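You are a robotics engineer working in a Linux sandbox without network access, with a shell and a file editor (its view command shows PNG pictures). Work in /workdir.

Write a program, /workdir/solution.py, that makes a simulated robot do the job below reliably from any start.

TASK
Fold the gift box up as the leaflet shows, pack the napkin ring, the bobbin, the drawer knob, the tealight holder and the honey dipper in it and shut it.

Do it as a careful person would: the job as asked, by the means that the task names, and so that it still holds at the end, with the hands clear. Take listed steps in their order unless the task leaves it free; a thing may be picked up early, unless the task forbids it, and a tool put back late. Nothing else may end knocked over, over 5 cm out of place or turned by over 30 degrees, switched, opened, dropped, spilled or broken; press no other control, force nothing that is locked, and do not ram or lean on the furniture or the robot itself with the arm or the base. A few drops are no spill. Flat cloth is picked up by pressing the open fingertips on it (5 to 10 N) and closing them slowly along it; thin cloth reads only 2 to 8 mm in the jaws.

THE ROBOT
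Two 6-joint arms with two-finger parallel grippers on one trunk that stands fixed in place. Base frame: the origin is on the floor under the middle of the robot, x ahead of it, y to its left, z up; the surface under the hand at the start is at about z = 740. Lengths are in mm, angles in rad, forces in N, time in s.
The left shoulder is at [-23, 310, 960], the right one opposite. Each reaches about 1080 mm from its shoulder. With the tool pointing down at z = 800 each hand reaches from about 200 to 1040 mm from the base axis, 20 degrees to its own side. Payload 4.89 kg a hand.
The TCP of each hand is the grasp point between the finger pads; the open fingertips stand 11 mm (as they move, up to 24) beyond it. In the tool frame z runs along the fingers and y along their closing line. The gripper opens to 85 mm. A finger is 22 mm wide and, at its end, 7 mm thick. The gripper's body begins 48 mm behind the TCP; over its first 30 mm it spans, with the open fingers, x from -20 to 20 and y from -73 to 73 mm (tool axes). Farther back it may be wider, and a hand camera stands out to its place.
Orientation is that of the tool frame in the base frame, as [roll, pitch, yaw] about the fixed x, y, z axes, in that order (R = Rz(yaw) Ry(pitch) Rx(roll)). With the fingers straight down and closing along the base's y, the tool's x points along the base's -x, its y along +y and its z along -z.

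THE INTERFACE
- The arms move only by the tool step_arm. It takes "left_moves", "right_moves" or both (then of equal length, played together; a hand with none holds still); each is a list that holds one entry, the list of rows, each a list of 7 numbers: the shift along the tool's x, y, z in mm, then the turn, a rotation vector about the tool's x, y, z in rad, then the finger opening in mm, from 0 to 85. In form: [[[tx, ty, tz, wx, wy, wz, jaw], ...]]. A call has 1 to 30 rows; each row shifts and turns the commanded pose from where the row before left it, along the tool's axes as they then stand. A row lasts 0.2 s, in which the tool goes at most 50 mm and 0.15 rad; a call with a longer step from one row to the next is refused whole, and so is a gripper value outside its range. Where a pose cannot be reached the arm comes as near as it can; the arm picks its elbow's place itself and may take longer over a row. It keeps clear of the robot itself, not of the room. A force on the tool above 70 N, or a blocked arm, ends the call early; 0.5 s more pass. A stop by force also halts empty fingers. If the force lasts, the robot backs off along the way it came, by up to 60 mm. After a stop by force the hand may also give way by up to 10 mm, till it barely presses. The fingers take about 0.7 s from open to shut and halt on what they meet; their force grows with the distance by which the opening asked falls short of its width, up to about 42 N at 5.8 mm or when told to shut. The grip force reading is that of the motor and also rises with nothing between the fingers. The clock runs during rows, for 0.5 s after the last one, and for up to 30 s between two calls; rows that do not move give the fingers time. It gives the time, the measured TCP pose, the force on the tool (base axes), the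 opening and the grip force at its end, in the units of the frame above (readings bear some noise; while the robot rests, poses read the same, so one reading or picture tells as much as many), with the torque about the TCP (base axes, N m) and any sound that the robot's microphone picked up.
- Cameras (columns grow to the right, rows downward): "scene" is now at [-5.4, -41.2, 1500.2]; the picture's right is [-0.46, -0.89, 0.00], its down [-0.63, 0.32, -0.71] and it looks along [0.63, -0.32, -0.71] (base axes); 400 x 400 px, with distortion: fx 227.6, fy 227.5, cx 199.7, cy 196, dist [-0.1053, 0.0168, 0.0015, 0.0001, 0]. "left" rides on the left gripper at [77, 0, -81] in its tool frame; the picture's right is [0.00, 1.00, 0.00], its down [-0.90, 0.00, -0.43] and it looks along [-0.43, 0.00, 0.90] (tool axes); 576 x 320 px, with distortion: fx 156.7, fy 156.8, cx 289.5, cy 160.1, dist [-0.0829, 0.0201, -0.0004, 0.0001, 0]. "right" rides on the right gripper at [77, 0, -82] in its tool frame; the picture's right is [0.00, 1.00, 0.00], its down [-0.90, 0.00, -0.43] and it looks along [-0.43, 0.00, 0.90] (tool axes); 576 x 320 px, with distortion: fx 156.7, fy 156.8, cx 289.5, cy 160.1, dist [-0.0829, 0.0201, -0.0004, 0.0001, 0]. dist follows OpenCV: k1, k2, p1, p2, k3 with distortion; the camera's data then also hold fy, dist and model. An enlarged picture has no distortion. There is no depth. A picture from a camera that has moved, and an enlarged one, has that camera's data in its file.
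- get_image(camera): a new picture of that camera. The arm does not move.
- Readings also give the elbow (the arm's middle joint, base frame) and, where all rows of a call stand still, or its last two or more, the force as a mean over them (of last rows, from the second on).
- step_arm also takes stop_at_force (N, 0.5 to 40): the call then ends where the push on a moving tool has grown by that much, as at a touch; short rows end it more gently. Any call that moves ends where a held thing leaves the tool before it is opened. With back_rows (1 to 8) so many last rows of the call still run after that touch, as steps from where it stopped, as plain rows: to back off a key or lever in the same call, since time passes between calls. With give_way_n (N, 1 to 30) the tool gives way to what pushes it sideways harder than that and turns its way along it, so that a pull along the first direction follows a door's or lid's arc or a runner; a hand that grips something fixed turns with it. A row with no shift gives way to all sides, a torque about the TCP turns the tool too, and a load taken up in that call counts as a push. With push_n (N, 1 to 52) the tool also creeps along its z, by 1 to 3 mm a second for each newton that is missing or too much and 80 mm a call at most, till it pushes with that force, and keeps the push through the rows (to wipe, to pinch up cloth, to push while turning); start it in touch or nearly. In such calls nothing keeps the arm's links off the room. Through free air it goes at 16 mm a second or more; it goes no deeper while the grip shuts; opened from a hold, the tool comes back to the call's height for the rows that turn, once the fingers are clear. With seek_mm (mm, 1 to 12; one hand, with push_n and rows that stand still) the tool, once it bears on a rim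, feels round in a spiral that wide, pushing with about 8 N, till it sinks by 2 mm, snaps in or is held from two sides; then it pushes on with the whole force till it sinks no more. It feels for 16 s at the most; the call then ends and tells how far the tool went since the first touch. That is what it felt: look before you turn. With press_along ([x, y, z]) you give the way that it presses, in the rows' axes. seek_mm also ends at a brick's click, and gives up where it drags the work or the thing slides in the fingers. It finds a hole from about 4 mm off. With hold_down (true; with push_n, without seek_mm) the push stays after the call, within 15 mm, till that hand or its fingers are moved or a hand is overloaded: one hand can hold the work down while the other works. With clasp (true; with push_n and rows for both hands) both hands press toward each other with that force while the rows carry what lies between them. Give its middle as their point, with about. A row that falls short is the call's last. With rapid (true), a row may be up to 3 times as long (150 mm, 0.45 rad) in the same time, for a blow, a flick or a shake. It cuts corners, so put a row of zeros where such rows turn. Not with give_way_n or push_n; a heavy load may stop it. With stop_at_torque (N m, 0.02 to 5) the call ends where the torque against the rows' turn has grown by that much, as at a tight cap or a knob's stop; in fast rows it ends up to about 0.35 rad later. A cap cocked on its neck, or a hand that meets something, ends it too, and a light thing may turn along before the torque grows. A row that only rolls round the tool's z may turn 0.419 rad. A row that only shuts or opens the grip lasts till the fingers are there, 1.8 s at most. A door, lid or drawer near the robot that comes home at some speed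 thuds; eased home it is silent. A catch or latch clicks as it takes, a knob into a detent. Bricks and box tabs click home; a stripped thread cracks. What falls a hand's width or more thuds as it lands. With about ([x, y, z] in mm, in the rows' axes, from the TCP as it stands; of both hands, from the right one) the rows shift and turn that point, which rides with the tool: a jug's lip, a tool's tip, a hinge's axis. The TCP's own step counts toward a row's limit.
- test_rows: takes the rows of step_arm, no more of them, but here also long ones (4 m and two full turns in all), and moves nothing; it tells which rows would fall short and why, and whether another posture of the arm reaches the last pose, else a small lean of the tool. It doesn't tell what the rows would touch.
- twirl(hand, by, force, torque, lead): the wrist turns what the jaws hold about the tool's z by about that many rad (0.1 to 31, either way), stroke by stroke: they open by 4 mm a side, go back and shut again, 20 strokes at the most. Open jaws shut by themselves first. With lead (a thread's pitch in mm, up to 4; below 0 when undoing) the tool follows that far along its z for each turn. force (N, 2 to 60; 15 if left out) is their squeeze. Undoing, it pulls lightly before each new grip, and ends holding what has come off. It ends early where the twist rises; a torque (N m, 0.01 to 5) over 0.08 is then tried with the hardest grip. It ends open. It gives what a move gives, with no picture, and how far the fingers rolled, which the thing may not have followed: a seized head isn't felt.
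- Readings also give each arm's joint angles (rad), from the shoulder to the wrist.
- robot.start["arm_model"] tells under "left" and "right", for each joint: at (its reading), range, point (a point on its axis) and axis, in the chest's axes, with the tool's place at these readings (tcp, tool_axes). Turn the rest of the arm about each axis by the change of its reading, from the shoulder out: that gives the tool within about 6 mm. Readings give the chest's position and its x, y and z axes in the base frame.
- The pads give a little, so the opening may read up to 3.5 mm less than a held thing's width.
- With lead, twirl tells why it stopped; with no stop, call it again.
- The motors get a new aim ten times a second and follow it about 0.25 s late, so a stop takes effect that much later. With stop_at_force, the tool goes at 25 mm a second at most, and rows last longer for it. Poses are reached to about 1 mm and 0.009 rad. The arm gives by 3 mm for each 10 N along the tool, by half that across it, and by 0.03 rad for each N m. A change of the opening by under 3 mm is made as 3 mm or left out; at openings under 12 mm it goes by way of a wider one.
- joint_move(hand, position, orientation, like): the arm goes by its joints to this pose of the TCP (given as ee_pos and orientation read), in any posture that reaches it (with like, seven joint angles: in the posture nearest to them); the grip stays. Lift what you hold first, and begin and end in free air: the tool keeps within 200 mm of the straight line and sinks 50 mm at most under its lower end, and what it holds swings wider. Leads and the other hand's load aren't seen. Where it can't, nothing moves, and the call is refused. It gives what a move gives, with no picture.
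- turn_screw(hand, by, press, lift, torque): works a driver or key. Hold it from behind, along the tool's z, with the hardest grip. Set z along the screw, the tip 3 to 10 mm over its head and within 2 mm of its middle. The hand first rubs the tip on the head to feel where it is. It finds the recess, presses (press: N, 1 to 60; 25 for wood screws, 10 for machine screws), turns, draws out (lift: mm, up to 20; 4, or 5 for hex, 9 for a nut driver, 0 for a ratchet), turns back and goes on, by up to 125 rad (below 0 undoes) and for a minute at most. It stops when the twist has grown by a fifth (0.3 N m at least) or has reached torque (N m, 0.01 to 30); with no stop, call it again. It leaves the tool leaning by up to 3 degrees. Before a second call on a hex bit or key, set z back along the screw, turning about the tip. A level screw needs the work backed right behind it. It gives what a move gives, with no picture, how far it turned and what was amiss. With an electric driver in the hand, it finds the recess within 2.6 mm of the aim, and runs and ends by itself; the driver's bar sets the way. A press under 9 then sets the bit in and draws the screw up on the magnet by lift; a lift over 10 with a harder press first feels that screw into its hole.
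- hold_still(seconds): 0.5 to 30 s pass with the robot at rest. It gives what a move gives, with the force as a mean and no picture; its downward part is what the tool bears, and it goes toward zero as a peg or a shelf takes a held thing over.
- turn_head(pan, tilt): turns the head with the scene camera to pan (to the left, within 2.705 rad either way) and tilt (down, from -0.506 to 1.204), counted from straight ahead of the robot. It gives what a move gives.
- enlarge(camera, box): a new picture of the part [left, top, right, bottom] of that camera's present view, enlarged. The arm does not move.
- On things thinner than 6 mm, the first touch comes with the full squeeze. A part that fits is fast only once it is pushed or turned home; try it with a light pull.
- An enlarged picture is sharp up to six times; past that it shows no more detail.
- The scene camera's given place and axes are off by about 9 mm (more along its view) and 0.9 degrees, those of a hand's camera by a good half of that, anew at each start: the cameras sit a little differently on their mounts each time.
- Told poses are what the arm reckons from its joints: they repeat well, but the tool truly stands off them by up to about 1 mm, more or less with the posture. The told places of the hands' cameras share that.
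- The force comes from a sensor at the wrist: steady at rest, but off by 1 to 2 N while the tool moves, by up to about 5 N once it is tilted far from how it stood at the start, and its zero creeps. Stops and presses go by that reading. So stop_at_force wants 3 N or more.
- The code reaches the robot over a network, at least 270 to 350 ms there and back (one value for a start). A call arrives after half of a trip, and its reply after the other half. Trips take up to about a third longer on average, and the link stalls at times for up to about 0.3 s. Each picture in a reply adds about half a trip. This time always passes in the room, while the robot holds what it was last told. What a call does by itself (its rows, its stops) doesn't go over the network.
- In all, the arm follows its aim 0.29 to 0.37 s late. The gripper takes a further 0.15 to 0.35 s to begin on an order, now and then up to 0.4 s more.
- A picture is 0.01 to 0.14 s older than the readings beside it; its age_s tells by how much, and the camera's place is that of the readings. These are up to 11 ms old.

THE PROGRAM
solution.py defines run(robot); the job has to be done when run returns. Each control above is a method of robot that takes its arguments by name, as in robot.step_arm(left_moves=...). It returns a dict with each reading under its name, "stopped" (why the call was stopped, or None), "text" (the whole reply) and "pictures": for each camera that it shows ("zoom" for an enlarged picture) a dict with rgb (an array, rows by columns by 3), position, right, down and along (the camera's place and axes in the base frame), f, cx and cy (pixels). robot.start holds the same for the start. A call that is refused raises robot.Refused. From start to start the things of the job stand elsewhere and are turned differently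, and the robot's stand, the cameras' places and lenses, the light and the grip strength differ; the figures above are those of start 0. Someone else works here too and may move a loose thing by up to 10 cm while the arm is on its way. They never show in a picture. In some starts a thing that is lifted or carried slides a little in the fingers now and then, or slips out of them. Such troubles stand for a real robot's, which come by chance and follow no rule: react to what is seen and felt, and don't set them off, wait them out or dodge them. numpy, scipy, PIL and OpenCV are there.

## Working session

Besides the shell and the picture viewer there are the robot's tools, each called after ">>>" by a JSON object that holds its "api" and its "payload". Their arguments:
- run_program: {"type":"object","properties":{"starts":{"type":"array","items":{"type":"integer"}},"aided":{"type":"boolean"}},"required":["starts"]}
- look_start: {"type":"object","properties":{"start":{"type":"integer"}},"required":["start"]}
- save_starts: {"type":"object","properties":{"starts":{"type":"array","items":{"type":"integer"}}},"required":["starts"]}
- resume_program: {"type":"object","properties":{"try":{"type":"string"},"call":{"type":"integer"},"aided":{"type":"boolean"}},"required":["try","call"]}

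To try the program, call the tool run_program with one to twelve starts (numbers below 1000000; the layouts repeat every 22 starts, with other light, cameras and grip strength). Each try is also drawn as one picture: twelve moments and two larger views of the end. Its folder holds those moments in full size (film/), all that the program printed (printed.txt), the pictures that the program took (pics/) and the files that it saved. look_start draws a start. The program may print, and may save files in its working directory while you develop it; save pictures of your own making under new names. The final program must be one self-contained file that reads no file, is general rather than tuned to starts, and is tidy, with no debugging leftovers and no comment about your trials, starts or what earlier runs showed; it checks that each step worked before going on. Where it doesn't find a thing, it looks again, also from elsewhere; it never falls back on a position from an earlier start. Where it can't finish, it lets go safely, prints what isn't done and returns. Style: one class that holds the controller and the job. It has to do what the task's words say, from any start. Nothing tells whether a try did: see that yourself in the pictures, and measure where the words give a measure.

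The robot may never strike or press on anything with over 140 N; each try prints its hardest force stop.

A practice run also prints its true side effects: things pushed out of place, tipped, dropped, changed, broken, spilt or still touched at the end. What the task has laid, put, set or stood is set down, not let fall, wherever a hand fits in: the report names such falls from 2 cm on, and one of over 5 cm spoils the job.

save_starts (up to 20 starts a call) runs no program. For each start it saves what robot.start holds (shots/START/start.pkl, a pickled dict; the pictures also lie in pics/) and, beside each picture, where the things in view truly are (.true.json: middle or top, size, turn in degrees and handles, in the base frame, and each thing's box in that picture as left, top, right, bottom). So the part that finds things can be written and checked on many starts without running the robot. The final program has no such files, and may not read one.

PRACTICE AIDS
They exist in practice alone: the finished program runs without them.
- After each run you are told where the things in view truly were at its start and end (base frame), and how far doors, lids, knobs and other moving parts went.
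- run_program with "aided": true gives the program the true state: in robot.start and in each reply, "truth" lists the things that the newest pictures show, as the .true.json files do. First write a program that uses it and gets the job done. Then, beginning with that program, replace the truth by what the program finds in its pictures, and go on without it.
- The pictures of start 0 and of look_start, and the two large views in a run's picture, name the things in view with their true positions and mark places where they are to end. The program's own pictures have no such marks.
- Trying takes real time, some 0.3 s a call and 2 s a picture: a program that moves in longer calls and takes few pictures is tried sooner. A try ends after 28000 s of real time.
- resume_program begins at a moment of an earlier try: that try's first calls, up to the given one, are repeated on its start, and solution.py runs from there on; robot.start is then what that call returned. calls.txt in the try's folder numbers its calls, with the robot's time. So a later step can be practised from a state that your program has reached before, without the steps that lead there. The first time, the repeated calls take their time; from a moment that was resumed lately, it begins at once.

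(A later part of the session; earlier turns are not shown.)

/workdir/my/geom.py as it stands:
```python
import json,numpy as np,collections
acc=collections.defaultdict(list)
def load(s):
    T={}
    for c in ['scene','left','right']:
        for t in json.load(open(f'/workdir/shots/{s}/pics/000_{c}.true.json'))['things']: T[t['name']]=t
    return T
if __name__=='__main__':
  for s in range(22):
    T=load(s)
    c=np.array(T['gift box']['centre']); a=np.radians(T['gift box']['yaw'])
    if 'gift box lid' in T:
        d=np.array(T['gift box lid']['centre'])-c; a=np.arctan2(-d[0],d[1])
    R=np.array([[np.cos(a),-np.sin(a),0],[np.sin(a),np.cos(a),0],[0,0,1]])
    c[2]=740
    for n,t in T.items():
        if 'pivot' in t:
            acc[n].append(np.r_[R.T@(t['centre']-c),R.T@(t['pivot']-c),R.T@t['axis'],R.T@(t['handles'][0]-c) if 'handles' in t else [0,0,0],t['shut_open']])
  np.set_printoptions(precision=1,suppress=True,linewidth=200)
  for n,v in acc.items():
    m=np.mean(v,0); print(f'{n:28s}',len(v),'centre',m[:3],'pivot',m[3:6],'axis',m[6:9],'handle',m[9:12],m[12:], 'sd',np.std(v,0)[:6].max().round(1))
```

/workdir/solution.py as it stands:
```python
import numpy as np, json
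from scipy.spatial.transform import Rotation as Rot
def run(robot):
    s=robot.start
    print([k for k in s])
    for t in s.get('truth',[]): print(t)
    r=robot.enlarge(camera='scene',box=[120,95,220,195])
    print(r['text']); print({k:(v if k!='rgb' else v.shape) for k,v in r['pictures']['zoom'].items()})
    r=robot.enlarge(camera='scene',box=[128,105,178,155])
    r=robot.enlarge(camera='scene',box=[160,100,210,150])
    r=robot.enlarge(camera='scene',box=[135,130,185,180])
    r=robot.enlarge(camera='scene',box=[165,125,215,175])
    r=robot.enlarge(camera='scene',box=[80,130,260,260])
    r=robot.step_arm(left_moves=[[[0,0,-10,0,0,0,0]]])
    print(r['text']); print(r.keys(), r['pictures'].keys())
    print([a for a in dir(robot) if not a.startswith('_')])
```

View /workdir/runs/003_start5/film.png

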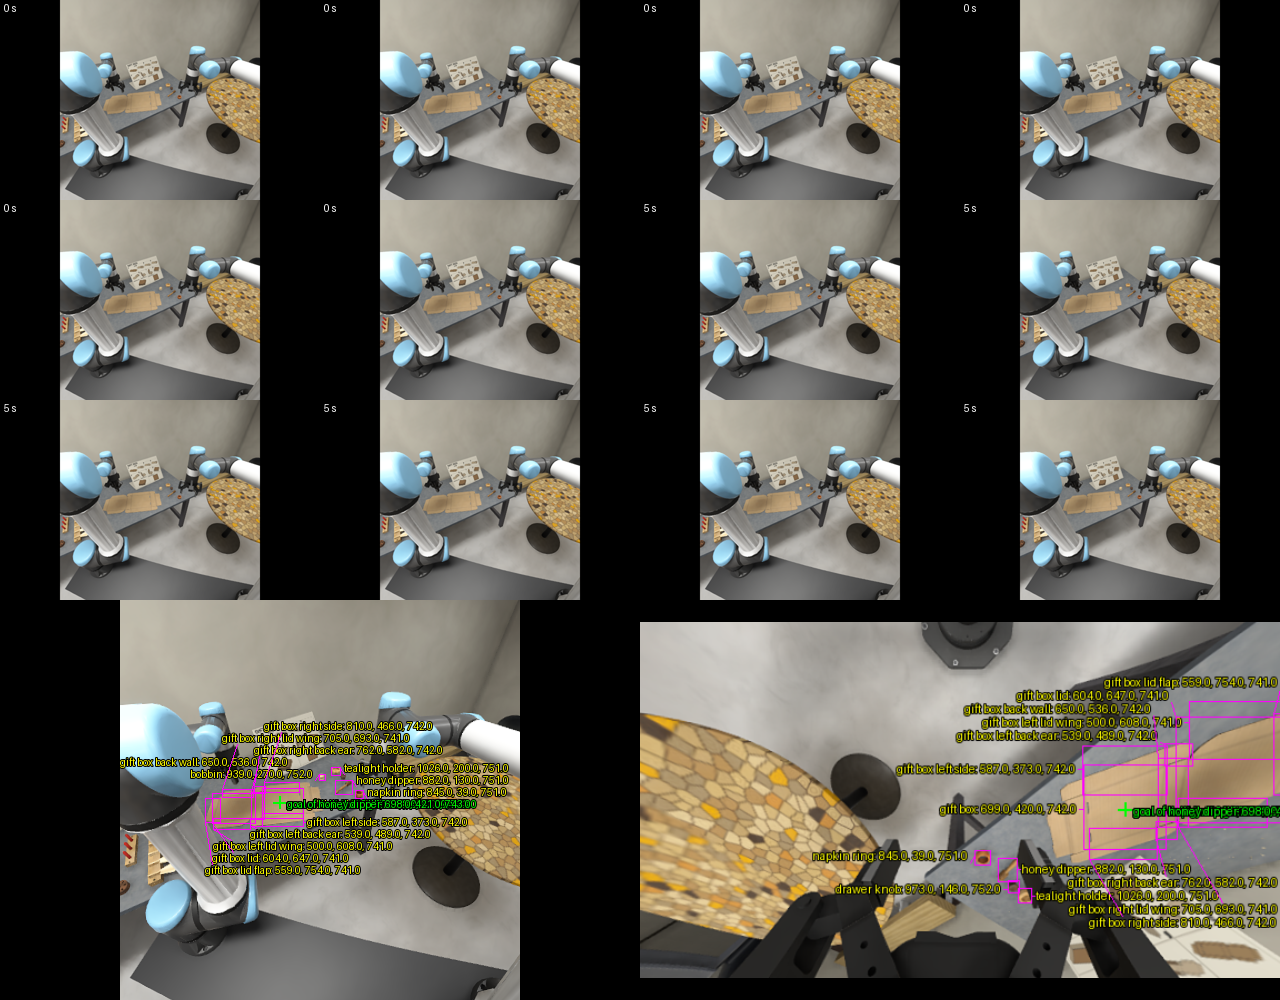

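View /workdir/my/scene1.png

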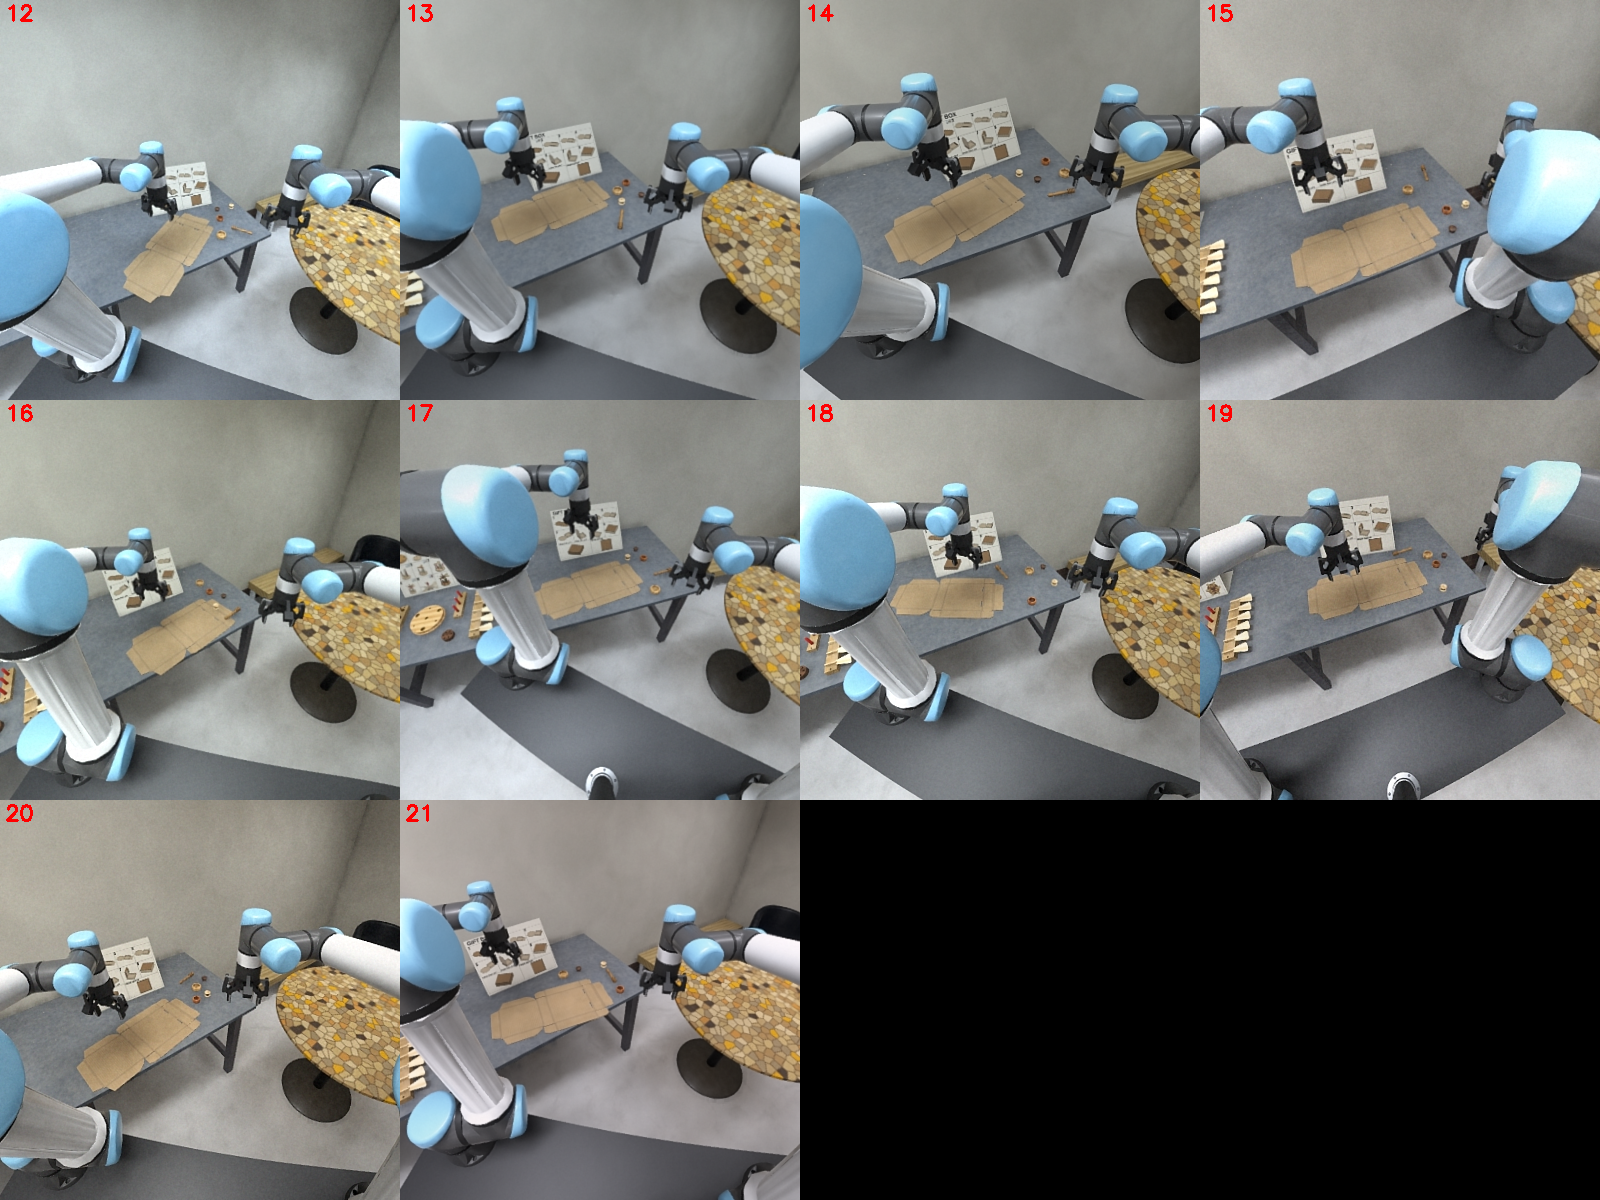

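```bash
cd /workdir; cat > my/lib.py <<'E'
import numpy as np, cv2, json, pickle, time
from scipy.spatial.transform import Rotation as Rot
np.set_printoptions(precision=1,suppress=True,linewidth=200)
def unit(v):
    v=np.array(v,float); return v/np.linalg.norm(v)
def rv(v): return Rot.from_rotvec(v).as_matrix()
def Rz(a): return rv([0,0,a])
rad=np.radians
def frame(z,y=None,x=None):
    z=unit(z)
    if y is not None:
        y=np.array(y,float); y=unit(y-z*(y@z)); x=np.cross(y,z)
    else:
        x=np.array(x,float); x=unit(x-z*(x@z)); y=np.cross(z,x)
    return np.c_[x,y,z]
DOWN=frame([0,0,-1],[0,1,0])
class Bot:
    def __init__(s,robot):
        s.robot=robot; s.r=robot.start; s.cmd={}; s.jaw={}; s.truth={}
        for h in('left','right'):
            s.cmd[h]=s.pose(h); s.jaw[h]=float(np.clip(round(s.r[h+'_opening']),0,85))
        s.note(s.r)
    def note(s,r):
        if 'left_ee_pos' in r: s.r=r
        for t in r.get('truth') or []: s.truth[t['name']]=t
        return r
    def pose(s,h):
        return np.array(s.r[h+'_ee_pos'],float),Rot.from_euler('xyz',s.r[h+'_orientation']).as_matrix()
    def force(s,h): return np.array(s.r[h+'_wrist_force'])
    def path(s,h,way,step=40,turn=0.13):
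        p,R=s.cmd[h]; j=s.jaw[h]; out=[]
        for w in way:
            p2=p if w[0] is None else np.array(w[0],float); R2=R if len(w)<2 or w[1] is None else w[1]
            j2=j if len(w)<3 or w[2] is None else w[2]
            d=Rot.from_matrix(R.T@R2).as_rotvec()
            n=max(1,int(np.ceil(max(np.linalg.norm(p2-p)/step,np.linalg.norm(d)/turn)-1e-6)))
            for i in range(1,n+1): out.append((p+(p2-p)*i/n,R@rv(d*i/n),j2))
            p,R,j=p2,R2,j2
        return out
    def go(s,left=None,right=None,step=40,turn=0.13,**kw):
        P={h:s.path(h,w,step,turn) for h,w in(('left',left),('right',right)) if w}
        n=max(len(v) for v in P.values())
        for v in P.values(): v+=[v[-1]]*(n-len(v))
        for k in range(0,n,30):
            a={}
            for h,v in P.items():
                rows=[]; p,R=s.cmd[h]
                for p2,R2,j in v[k:k+30]:
                    rows.append([float(x) for x in [*(R.T@(p2-p)),*Rot.from_matrix(R.T@R2).as_rotvec(),j]]); p,R=p2,R2
                s.cmd[h]=(p,R); s.jaw[h]=j; a[h+'_moves']=[rows]
            r=s.note(s.robot.step_arm(**a,**kw))
            if r['stopped']:
                print('  stopped:',r['stopped'])
                for h in P: s.cmd[h]=s.pose(h)
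                break
        return r
    def one(s,h,way,**kw): return s.go(**{h:way},**kw)
    def jm(s,h,p,R,like=None):
        a=dict(hand=h,position=[float(x) for x in p],orientation=[float(x) for x in Rot.from_matrix(R).as_euler('xyz')])
        if like is not None: a['like']=[float(x) for x in like]
        r=s.note(s.robot.joint_move(**a)); s.cmd[h]=(np.array(p,float),R); return r
    def err(s,h):
        p,R=s.pose(h); q,S=s.cmd[h]
        return p-q,np.degrees(Rot.from_matrix(R@S.T).as_rotvec())
    def pic(s,c): return s.note(s.robot.get_image(camera=c))['pictures'][c]
    def zoom(s,c,box): return s.note(s.robot.enlarge(camera=c,box=[int(x) for x in box]))['pictures']['zoom']
    def angles(s): return {n[9:]:t['now'] for n,t in s.truth.items() if 'now' in t}
    def box(s):
        T=s.truth; c=np.array(T['gift box']['centre']); a=rad(T['gift box']['yaw']); c[2]=740
        return c,Rz(a)
def project(c,P):
    P=np.atleast_2d(P)-c['position']; x=P@c['right']; y=P@c['down']; z=P@c['along']; x=x/z; y=y/z
    if 'dist' in c:
        k1,k2,p1,p2,k3=c['dist']; r=x*x+y*y; g=1+r*(k1+r*(k2+r*k3))
        x,y=x*g+2*p1*x*y+p2*(r+2*x*x),y*g+p1*(r+2*y*y)+2*p2*x*y
    return np.c_[c['f']*x+c['cx'],c.get('fy',c['f'])*y+c['cy']],z
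def ortho(c,o,R,xr,yr,res,z=0):
    X,Y=np.meshgrid(np.arange(xr[0],xr[1],res),np.arange(yr[0],yr[1],res))
    P=np.c_[X.ravel(),Y.ravel(),np.full(X.size,z)]@R.T+o
    uv,d=project(c,P); uv[d<=0]=-10
    return cv2.remap(c['rgb'],uv[:,0].reshape(X.shape).astype('f4'),uv[:,1].reshape(X.shape).astype('f4'),cv2.INTER_CUBIC)
def loadpic(path):
    c=json.load(open(path.replace('.png','.json'))); c={k:np.array(v) if isinstance(v,list) else v for k,v in c.items()}
    c['rgb']=cv2.imread(path)[:,:,::-1].copy(); return c
E
cat > my/mk.sh <<'E'
#!/bin/bash
cat /workdir/my/lib.py "$@" > /workdir/solution.py
E
chmod +x my/mk.sh
cat > my/sheet.py <<'E'
import sys,glob,cv2,numpy as np
# sheet.py run first last [cols] [size]
run=sorted(glob.glob('/workdir/runs/*'))[-1] if sys.argv[1]=='-' else glob.glob('/workdir/runs/'+sys.argv[1]+'*')[0]
f=sorted(glob.glob(run+'/pics/*.png'))
a,b=int(sys.argv[2]),int(sys.argv[3]); n=int(sys.argv[4]) if len(sys.argv)>4 else 3; W=int(sys.argv[5]) if len(sys.argv)>5 else 560
f=[x for x in f if a<=int(x.split('/')[-1][:3])<=b]
l=[]
for x in f:
    im=cv2.imread(x); k=W/im.shape[1]; im=cv2.resize(im,None,fx=k,fy=k,interpolation=cv2.INTER_CUBIC if k>1 else cv2.INTER_AREA)[:, :W]
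    cv2.putText(im,x.split('/')[-1][:-4],(4,16),0,.5,(0,0,255),1); l.append(im)
rows=[]
for i in range(0,len(l),n):
    r=l[i:i+n]; H=max(x.shape[0] for x in r); o=np.zeros((H,W*n,3),'u1')
    for k,x in enumerate(r): o[:x.shape[0],k*W:k*W+x.shape[1]]=x
    rows.append(o)
cv2.imwrite('/workdir/my/a.png',np.vstack(rows)); print(run,len(f))
E
cat > my/e1.py <<'E'
def run(robot):
    b=Bot(robot); c,B=b.box()
    # camera looking straight down on places of the blank
    b.go(right=[([450,-620,1050],DOWN,0)])
    for y in (-100,100,290):
        R=frame([0,0,-1],B[:,1])@rv([0,rad(25.5),0])
        p=c+B@[0,y,330]-R@[77,0,-81]
        b.go(left=[(p,R,85)]); print(b.err('left'))
        b.pic('left')
        b.zoom('left',[188,60,388,230])
    # the right hand seen by the left camera
    b.go(left=[([520,50,950],frame([0,-1,-0.2],x=[0,0,1]),85)]); print(b.err('left'))
    b.go(right=[([520,-200,900],Rz(rad(-90))@DOWN,85)]); print(b.err('right'))
    b.pic('left')
    for j in (85,40,0):
        b.go(right=[(None,None,j),(None,None,j)]); b.zoom('left',[208,20,368,200])
    b.go(right=[(None,DOWN,0)]); b.zoom('left',[208,20,368,200])
    print(b.r['text'])
E
my/mk.sh my/e1.py
```

```text
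(no output)
```

>>> {"api": "run_program", "payload": {"starts": [9], "aided": true}}

```text
start 9: the program ran to its end; ended at 31 s after 21 calls; force stops 0; side effects: none; picture: runs/004_start9/film.png
truly, at the start (base frame, mm): gift box middle [656.0, -215.0, 742.0], turned -4.0 degrees; napkin ring middle [686.0, -600.0, 751.0], turned -24.0 degrees; gift box inside top [656.0, -213.0, 743.0], turned -4.0 degrees; bobbin middle [755.0, -498.0, 752.0], turned 56.0 degrees; drawer knob middle [551.0, -522.0, 752.0], turned -133.0 degrees; tealight holder middle [901.0, -409.0, 751.0], turned -116.0 degrees; honey dipper middle [863.0, -489.0, 751.0], turned 11.0 degrees; gift box left back ear middle [543.0, -82.0, 742.0], turned to -0.0 degrees (shut 90.0, open 0.0); gift box left side middle [535.0, -207.0, 742.0], turned to -0.0 degrees (shut 90.0, open 0.0); gift box left lid wing middle [561.0, 41.0, 741.0], turned to 0.0 degrees (shut 90.0, open 0.0); gift box back wall middle [664.0, -89.0, 742.0], turned to -0.1 degrees (shut 90.0, open 0.0); gift box lid middle [671.0, 31.0, 741.0], turned to 0.1 degrees (shut 90.0, open 0.0); gift box left front ear middle [527.0, -334.0, 742.0], turned to -0.0 degrees (shut 90.0, open 0.0); gift box inner wall middle [644.0, -394.0, 742.0], turned to 0.0 degrees (shut 90.0, open 0.0); gift box wall top middle [646.0, -367.0, 742.0], turned to 0.0 degrees (shut 90.0, open 0.0); gift box front wall middle [648.0, -340.0, 742.0], turned to -0.0 degrees (shut 90.0, open 0.0)
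truly, at the end (base frame, mm): gift box middle [656.0, -215.0, 742.0], turned -4.0 degrees; napkin ring middle [686.0, -600.0, 751.0], turned -24.0 degrees; gift box inside top [656.0, -213.0, 743.0], turned -4.0 degrees; bobbin middle [755.0, -498.0, 752.0], turned 56.0 degrees; drawer knob middle [551.0, -522.0, 752.0], turned -133.0 degrees; tealight holder middle [901.0, -409.0, 751.0], turned -116.0 degrees; honey dipper middle [863.0, -489.0, 751.0], turned 11.0 degrees; gift box left side middle [535.0, -207.0, 742.0], turned to -0.0 degrees (shut 90.0, open 0.0); gift box left back ear middle [543.0, -82.0, 742.0], turned to -0.0 degrees (shut 90.0, open 0.0); gift box left front ear middle [527.0, -334.0, 742.0], turned to -0.0 degrees (shut 90.0, open 0.0); gift box back wall middle [664.0, -89.0, 742.0], turned to -0.1 degrees (shut 90.0, open 0.0); gift box front wall middle [648.0, -340.0, 742.0], turned to -0.0 degrees (shut 90.0, open 0.0); gift box left lid wing middle [561.0, 41.0, 741.0], turned to 0.0 degrees (shut 90.0, open 0.0); gift box wall top middle [646.0, -367.0, 742.0], turned to 0.0 degrees (shut 90.0, open 0.0); gift box inner wall middle [644.0, -394.0, 742.0], turned to 0.0 degrees (shut 90.0, open 0.0); gift box right side middle [776.0, -222.0, 742.0], turned to -0.0 degrees (shut 90.0, open 0.0)
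truly, parts that move: gift box left back ear turns from 90 (shut) to 0 (open) degrees: -0 at the start, -0 to -0 on the way, -0 at the end; gift box left side turns from 90 (shut) to 0 (open) degrees: -0 at the start, -0 to -0 on the way, -0 at the end; gift box left lid wing turns from 90 (shut) to 0 (open) degrees: 0 at the start, 0 to 0 on the way, 0 at the end; gift box back wall turns from 90 (shut) to 0 (open) degrees: -0.1 at the start, -0.1 to -0.1 on the way, -0.1 at the end; gift box lid turns from 90 (shut) to 0 (open) degrees: 0.1 at the start, 0.1 to 0.1 on the way, 0.1 at the end; gift box left front ear turns from 90 (shut) to 0 (open) degrees: -0 at the start, -0 to -0 on the way, -0 at the end; gift box inner wall turns from 90 (shut) to 0 (open) degrees: 0 at the start, 0 to 0 on the way, 0 at the end; gift box wall top turns from 90 (shut) to 0 (open) degrees: 0 at the start, 0 to 0 on the way, 0 at the end
(array([-89.9,  96.8,  17.6]), array([ -0.4, -10.8,   1.7]))
(array([-95.4,  97. ,  17.8]), array([ -0.9, -10.7,   1.7]))
(array([-100.8,   97.6,   17.7]), array([ -0.9, -10.8,   1.8]))
(array([-94.2,  91.3, -16.7]), array([ -0.5, -10.8,   1.8]))
(array([-0.6,  0.4,  0.9]), array([-0. ,  0.1,  0.2]))
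time_s: 30.2
left_ee_pos: [425.2, 141.6, 933.4]
left_orientation: [-2.342, -1.307, -2.323]
left_wrist_force: [1.6, -2.6, -5.7]
left_wrist_torque: [-0.7, -0.01, -0.14]
left_opening: 85.3
left_finger_force: 0.0
left_joint angles: [-0.274, 0.113, 0.0, 2.459, 1.728, 0.276, 0.517]
left_elbow: [108.0, 426.0, 1382.1]
right_ee_pos: [519.4, -200.0, 901.0]
right_orientation: [3.14, -0.002, -3.138]
right_wrist_force: [-0.7, -0.7, 0.1]
right_wrist_torque: [0.12, -0.11, 0.01]
right_opening: 0.0
right_finger_force: 23.6
right_joint angles: [0.18, 0.183, 0.0, 2.028, 2.211, 1.569, 0.176]
right_elbow: [134.8, -399.1, 1377.9]
right joints allow a turn about the tool's z of: [2.793, -3.142]
chest position: [-0.1, 0.2, 960.0]
chest axes: [[1.0, 0.0, 0.0], [0.0, 1.0, 0.0], [0.0, 0.0, 1.0]]
head pan, tilt: [-0.421, 0.785]
```

```bash
cd /workdir; python3 my/sheet.py - 1 20 3 600; python3 - <<'E'
import pickle,numpy as np
np.set_printoptions(precision=4,suppress=True,linewidth=200)
for s in (0,5,12):
  d=pickle.load(open(f'/workdir/shots/{s}/start.pkl','rb'))
  for h in ('left','right'):
    m=d['arm_model'][h]; P=np.array(m['point']);A=np.array(m['axis'])
    def dist(i,j):
        v=P[j]-P[i]; a=A[i]; return np.linalg.norm(v-a*(v@a)), v@a
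    print(s,h,P[0],dist(0,1),dist(1,3),dist(3,4),dist(4,5),dist(5,6),np.linalg.norm(m['tcp']-P[6]), m['range'] if s==0 else '')
E
```

```text
/workdir/runs/004_start9 9
0 left [ 60. 420.   0.] (np.float64(137.99999999999997), np.float64(0.0)) (np.float64(425.0194920444967), np.float64(131.04661999999996)) (np.float64(391.9775732718319), np.float64(-0.045299999999982604)) (np.float64(0.03698438173310639), np.float64(127.00508000000002)) (np.float64(100.02003705362203), np.float64(100.12400000000002)) 142.10003518648404 [[-2.96706, 2.96706], [-1.65806, 1.95477], [0.0, 0.0], [0.03491, 2.86234], [-1.15192, 4.76475], [-2.96706, 2.96706], [-3.05433, 3.05433]]
0 right [  60. -420.    0.] (np.float64(137.96535797076018), np.float64(0.0)) (np.float64(424.950245190651), np.float64(-130.94347000000002)) (np.float64(392.01348156504207), np.float64(-0.01646999999993581)) (np.float64(0.01591702844069682), np.float64(-127.03805999999997)) (np.float64(100.0499964969845), np.float64(-100.04374999999996)) 142.00014084500057 [[-2.96706, 2.96706], [-1.65806, 1.95477], [0.0, 0.0], [0.03491, 2.86234], [-1.15192, 4.76475], [-2.96706, 2.96706], [-3.05433, 3.05433]]
5 left [ 60. 420.   0.] (np.float64(137.98336856302646), np.float64(0.0)) (np.float64(425.00129569967083), np.float64(130.92690000000002)) (np.float64(391.97428701967806), np.float64(0.09119000000002897)) (np.float64(0.011526882984869544), np.float64(127.06706999999997)) (np.float64(99.9402251961845), np.float64(99.97427999999998)) 142.10007037295935 
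5 right [  60. -420.    0.] (np.float64(138.0113401137747), np.float64(0.0)) (np.float64(424.9622139778159), np.float64(-131.05728)) (np.float64(391.9620952120877), np.float64(0.07691999999999084)) (np.float64(0.026238887029316427), np.float64(-126.96224)) (np.float64(100.00003953742366), np.float64(-99.98507999999994)) 142.00014084500057 
12 left [ 60. 420.   0.] (np.float64(138.03079366576142), np.float64(0.0)) (np.float64(425.01117421485753), np.float64(130.9905)) (np.float64(391.99832799505066), np.float64(0.0291400000000004)) (np.float64(0.008263951635815016), np.float64(127.01815999999997)) (np.float64(100.0100026677946), np.float64(100.00933000000002)) 142.10000000000002 
12 right [  60. -420.    0.] (np.float64(137.9462214052998), np.float64(0.0)) (np.float64(424.9835130980891), np.float64(-130.92805)) (np.float64(392.0034292859228), np.float64(-0.03778999999999937)) (np.float64(0.048724498746704425), np.float64(-126.94110000000002)) (np.float64(99.96024124740205), np.float64(-99.94905000000003)) 142.1001407458839 
```

View /workdir/my/a.png

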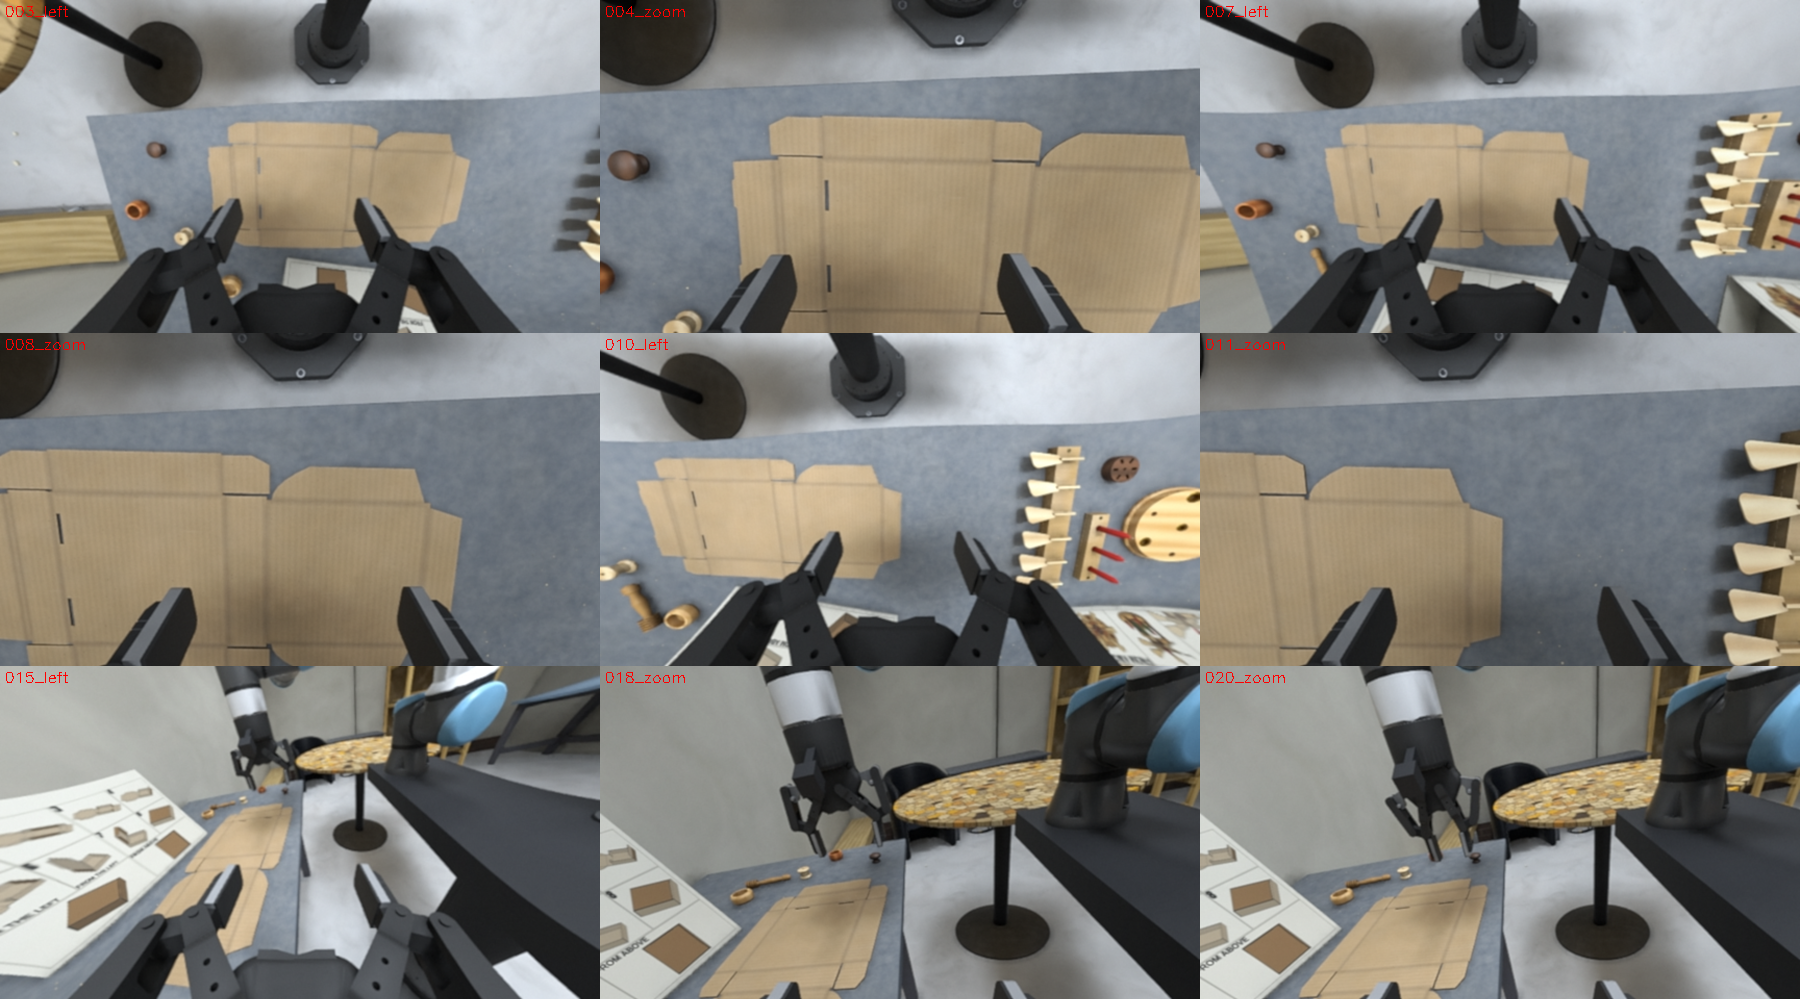

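```bash
cd /workdir; cat > my/maps.py <<'E'
import sys; sys.path.insert(0,'/workdir/my')
from lib import *
from geom import load
L=[]
for s in range(22):
    d=pickle.load(open(f'/workdir/shots/{s}/start.pkl','rb'))['pictures']
    T=load(s); c=np.array(T['gift box']['centre'])
    # picture: up = +x, left = +y
    R=np.array([[0,-1,0],[-1,0,0],[0,0,-1.]]).T
    y0=-1100 if c[1]>0 else -600
    xr=(y0,y0+1400); yr=(-1400,-100); res=3.5
    ims=[ortho(d[k],np.array([0,0,740.]),R,xr,yr,res) for k in('scene','left')]
    im=ims[0].copy()
    def px(p): return (int((-p[1]-xr[0])/res),int((-p[0]-yr[0])/res))
    for y,col in((420,(255,0,0)),(-420,(0,160,0))): cv2.circle(im,px((60,y)),int(926/res),col,1)
    for n,t in T.items():
        if not n.startswith('gift') : cv2.circle(im,px(t['centre']),6,(255,255,0),1)
    cv2.circle(im,px(c),3,(255,0,255),-1)
    for x in range(200,1400,200):
        for y in range(-800,1101,200): cv2.circle(im,px((x,y)),1 if y else 2,(0,255,255),-1)
    cv2.putText(im,str(s),(5,20),0,.7,(255,0,0),2)
    L.append(im[:,:,::-1])
L+=[L[0]*0]*2
for k in range(2): cv2.imwrite(f'/workdir/my/map{k}.png',np.vstack([np.hstack(L[12*k+4*i:12*k+4*i+4]) for i in range(3)]))
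E
python3 my/maps.py
```

```text
(no output)
```

View /workdir/my/map0.png

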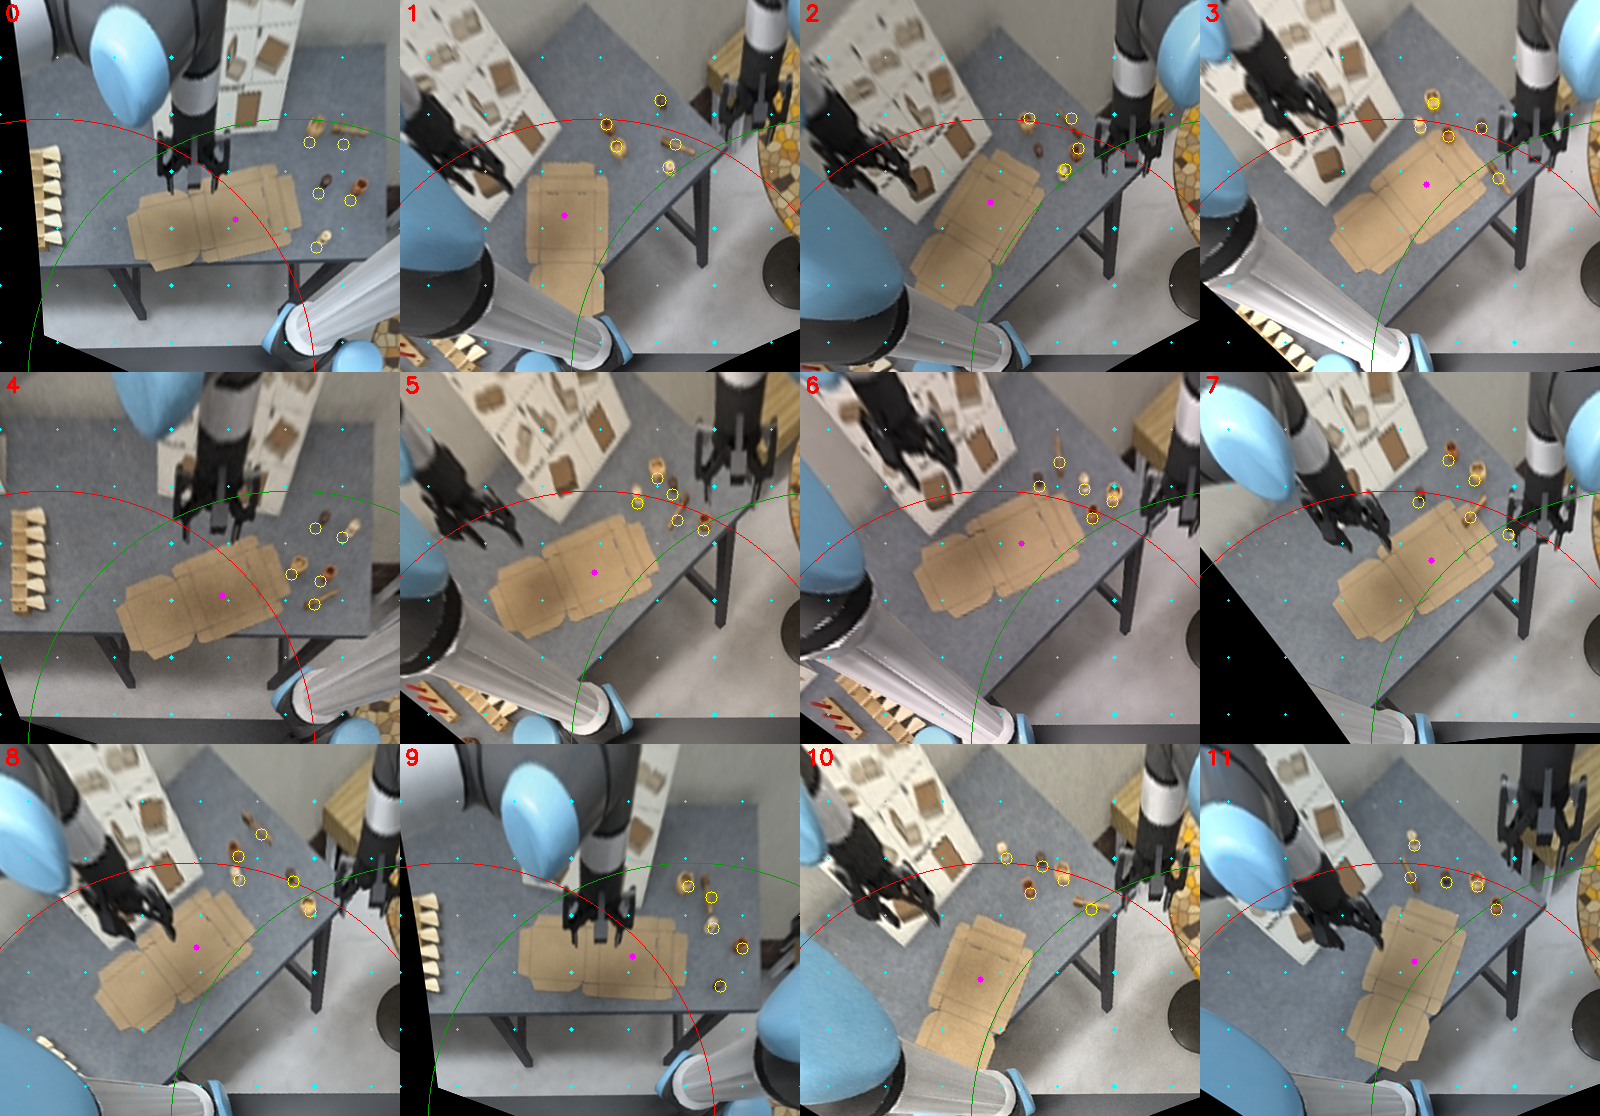

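View /workdir/my/map1.png

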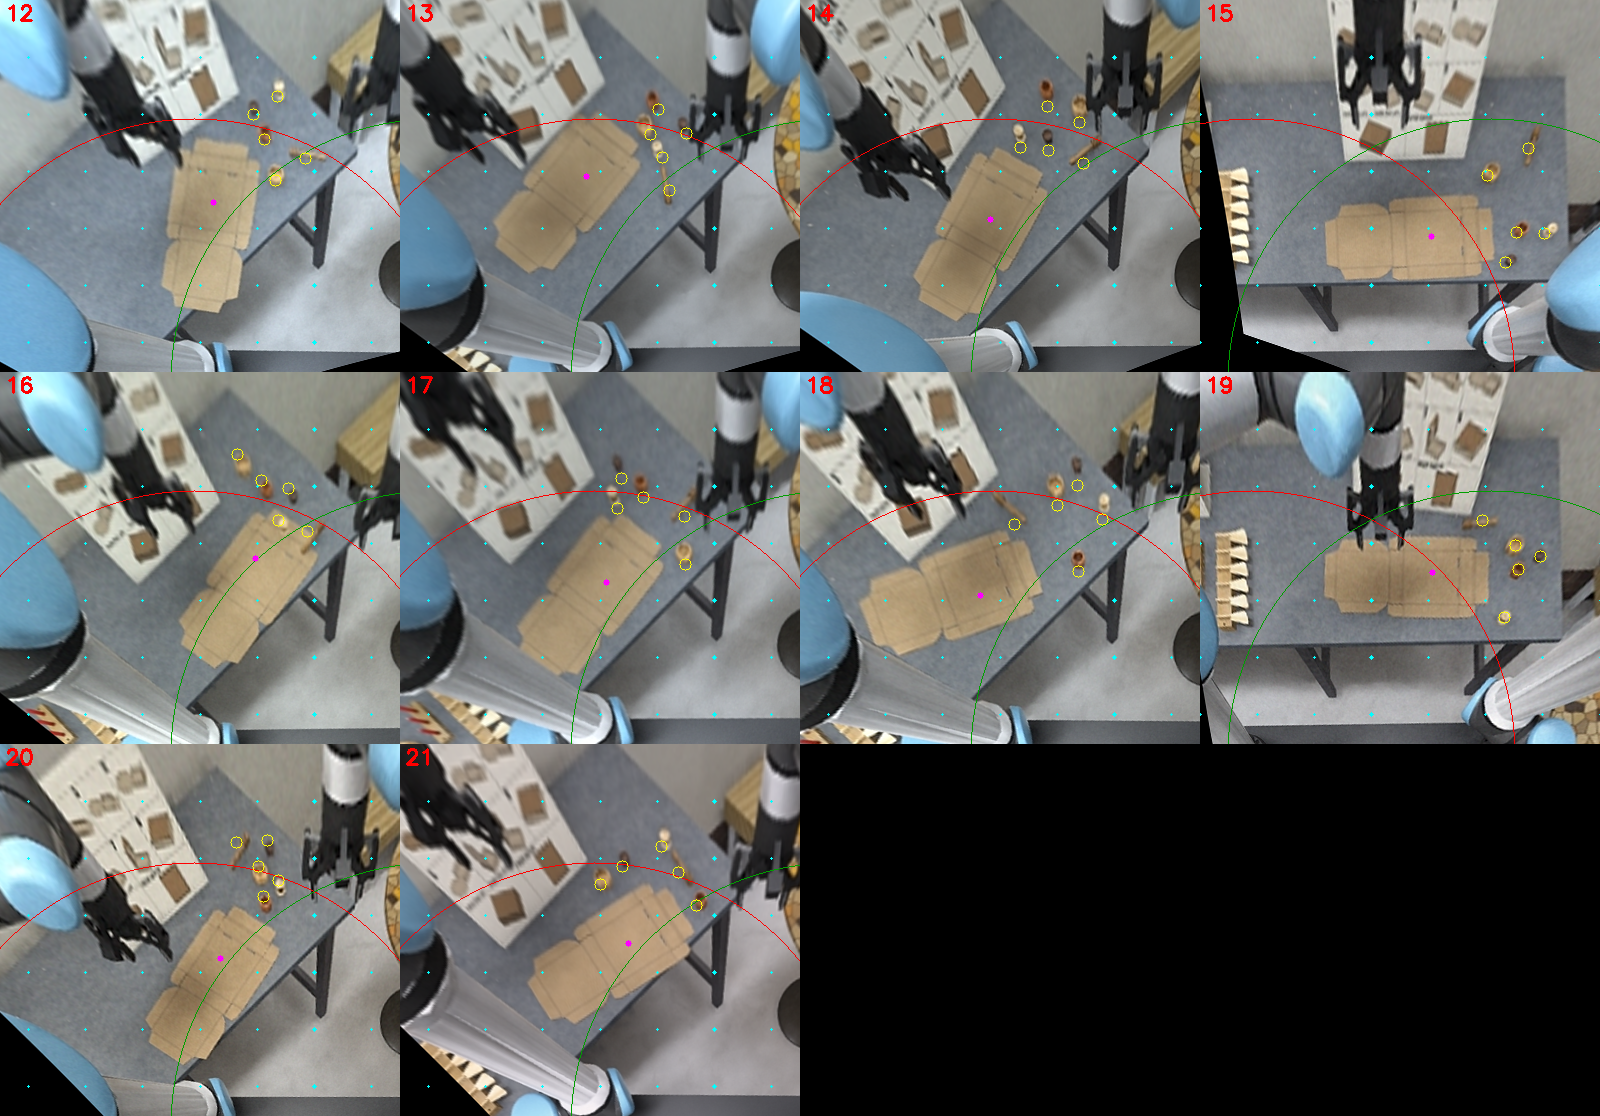

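```bash
cd /workdir; cat >> my/lib.py <<'E'
LO=np.array([-2.967,-1.658,0.035,-1.152,-2.967,-3.054]); HI=np.array([2.967,1.955,2.862,4.765,2.967,3.054])
SIDE={'left':-1,'right':1}
def ik(h,p,R,flip=1):
    s=SIDE[h]; z=R[:,2]; W=np.array(p,float)-242*z-[60,-420*s,960]
    r=np.hypot(W[0],W[1])
    if r<140: return None
    psi=np.arctan2(W[1],W[0])-np.arcsin(134*s/r)
    u=np.array([np.cos(psi),np.sin(psi),0]); a=np.array([-u[1],u[0],0])
    n=flip*unit(np.cross(z,a)); V=W-100*n; X,Z=V@u,V[2]
    c=(X*X+Z*Z-425**2-392**2)/(2*425*392)
    if abs(c)>1: return None
    q3=np.arccos(c); q2=np.arctan2(X,Z)-np.arctan2(392*np.sin(q3),425+392*c)
    q4=q2+q3+np.arctan2(n[2],n@u); q4=(q4+1.3)%(2*np.pi)-1.3
    q5=flip*np.arccos(np.clip(s*z@a,-1,1))
    q6=s*np.arctan2(-n@R[:,1],-n@R[:,0])
    return np.array([s*psi,q2,q3,q4,q5,q6])
def extra(r):
    return [l for l in r['text'].split('\n') if not l.startswith(('left_','right_','chest','head','time_s','left joints','right joints'))]
def st(b,h,tag=''):
    p,R=b.pose(h); e=b.err(h)
    print(tag,h,'t',b.r['time_s'],'p',p,'err',e[0],e[1],'F',b.force(h),'jaw',b.r[h+'_opening'],b.r[h+'_finger_force'],*extra(b.r))
E
cat > my/t.py <<'E'
import sys; sys.path.insert(0,'/workdir/my')
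from lib import *
np.set_printoptions(precision=3)
for h,p,e,q in [('left',[425.2, 141.6, 933.4],[-2.342, -1.307, -2.323],[-0.274, 0.113, 0.0, 2.459, 1.728, 0.276, 0.517]),('right',[519.4, -200.0, 901.0],[3.14, -0.002, -3.138],[0.18, 0.183, 0.0, 2.028, 2.211, 1.569, 0.176]),('left',[470.8, -55.4, 1009.5],[-3.142, 0.0, -3.14],[0.644, 0.33, 0.0, 1.525, 1.857, 1.571, 0.644])]:
    print(ik(h,p,Rot.from_euler('xyz',e).as_matrix()),q)
E
python3 my/t.py
cat > my/e2.py <<'E'
def run(robot):
    b=Bot(robot); c,B=b.box()
    h='left'
    for j in (85,60,40,20,0):
        b.one(h,[([560,260,790],DOWN,j),(None,None,j),([560,260,770],DOWN,j)]); st(b,h,'above')
        b.one(h,[([560,260,740],DOWN,j)],step=3,stop_at_force=3); st(b,h,'touch %d'%j)
        b.note(robot.hold_still(seconds=0.5)); st(b,h,'still')
    b.one(h,[(b.cmd[h][0]-[0,0,2],)]); st(b,h,'2 deeper')
    b.one(h,[(None,)]*3); st(b,h,'zero')
    b.one(h,[(None,)]*3); st(b,h,'zero')
    b.one(h,[(b.cmd[h][0]-[0,0,2],)]); st(b,h,'2 deeper')
    b.one(h,[(None,)]*3); st(b,h,'zero')
    b.one(h,[(b.cmd[h][0]+[0,5,0],)],step=1); st(b,h,'side')
    b.one(h,[(b.cmd[h][0]+[0,5,0],)],step=1); st(b,h,'side')
    b.one(h,[(b.cmd[h][0]+[0,0,30],)]); st(b,h,'up')
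    b.one(h,[([660,30,800],DOWN,0),([660,30,775],)]); st(b,h,'above lid')
    b.one(h,[([660,30,740],)],step=3,stop_at_force=3); st(b,h,'touch lid')
    b.one(h,[(None,)]*3,push_n=8); st(b,h,'push'); b.cmd[h]=b.pose(h)
    b.one(h,[(None,)]*3); st(b,h,'zero')
    b.one(h,[(b.cmd[h][0]+[0,20,0],)],step=2,push_n=8); st(b,h,'drag');print(b.truth['gift box'])
    b.pic('scene');print(b.truth['gift box'])
    b.one(h,[(b.cmd[h][0]+[0,0,130],)]); st(b,h,'up')
    print(robot.test_rows(left_moves=[[[0,0,-900,0,0,0,0]]]))
E
my/mk.sh my/e2.py
```

```text
[-0.274  0.113  2.46   1.73   0.277 -0.517] [-0.274, 0.113, 0.0, 2.459, 1.728, 0.276, 0.517]
[ 0.179  0.184  2.029  2.211  1.569 -0.176] [0.18, 0.183, 0.0, 2.028, 2.211, 1.569, 0.176]
[ 0.643  0.33   1.526  1.856  1.571 -0.645] [0.644, 0.33, 0.0, 1.525, 1.857, 1.571, 0.644]
```

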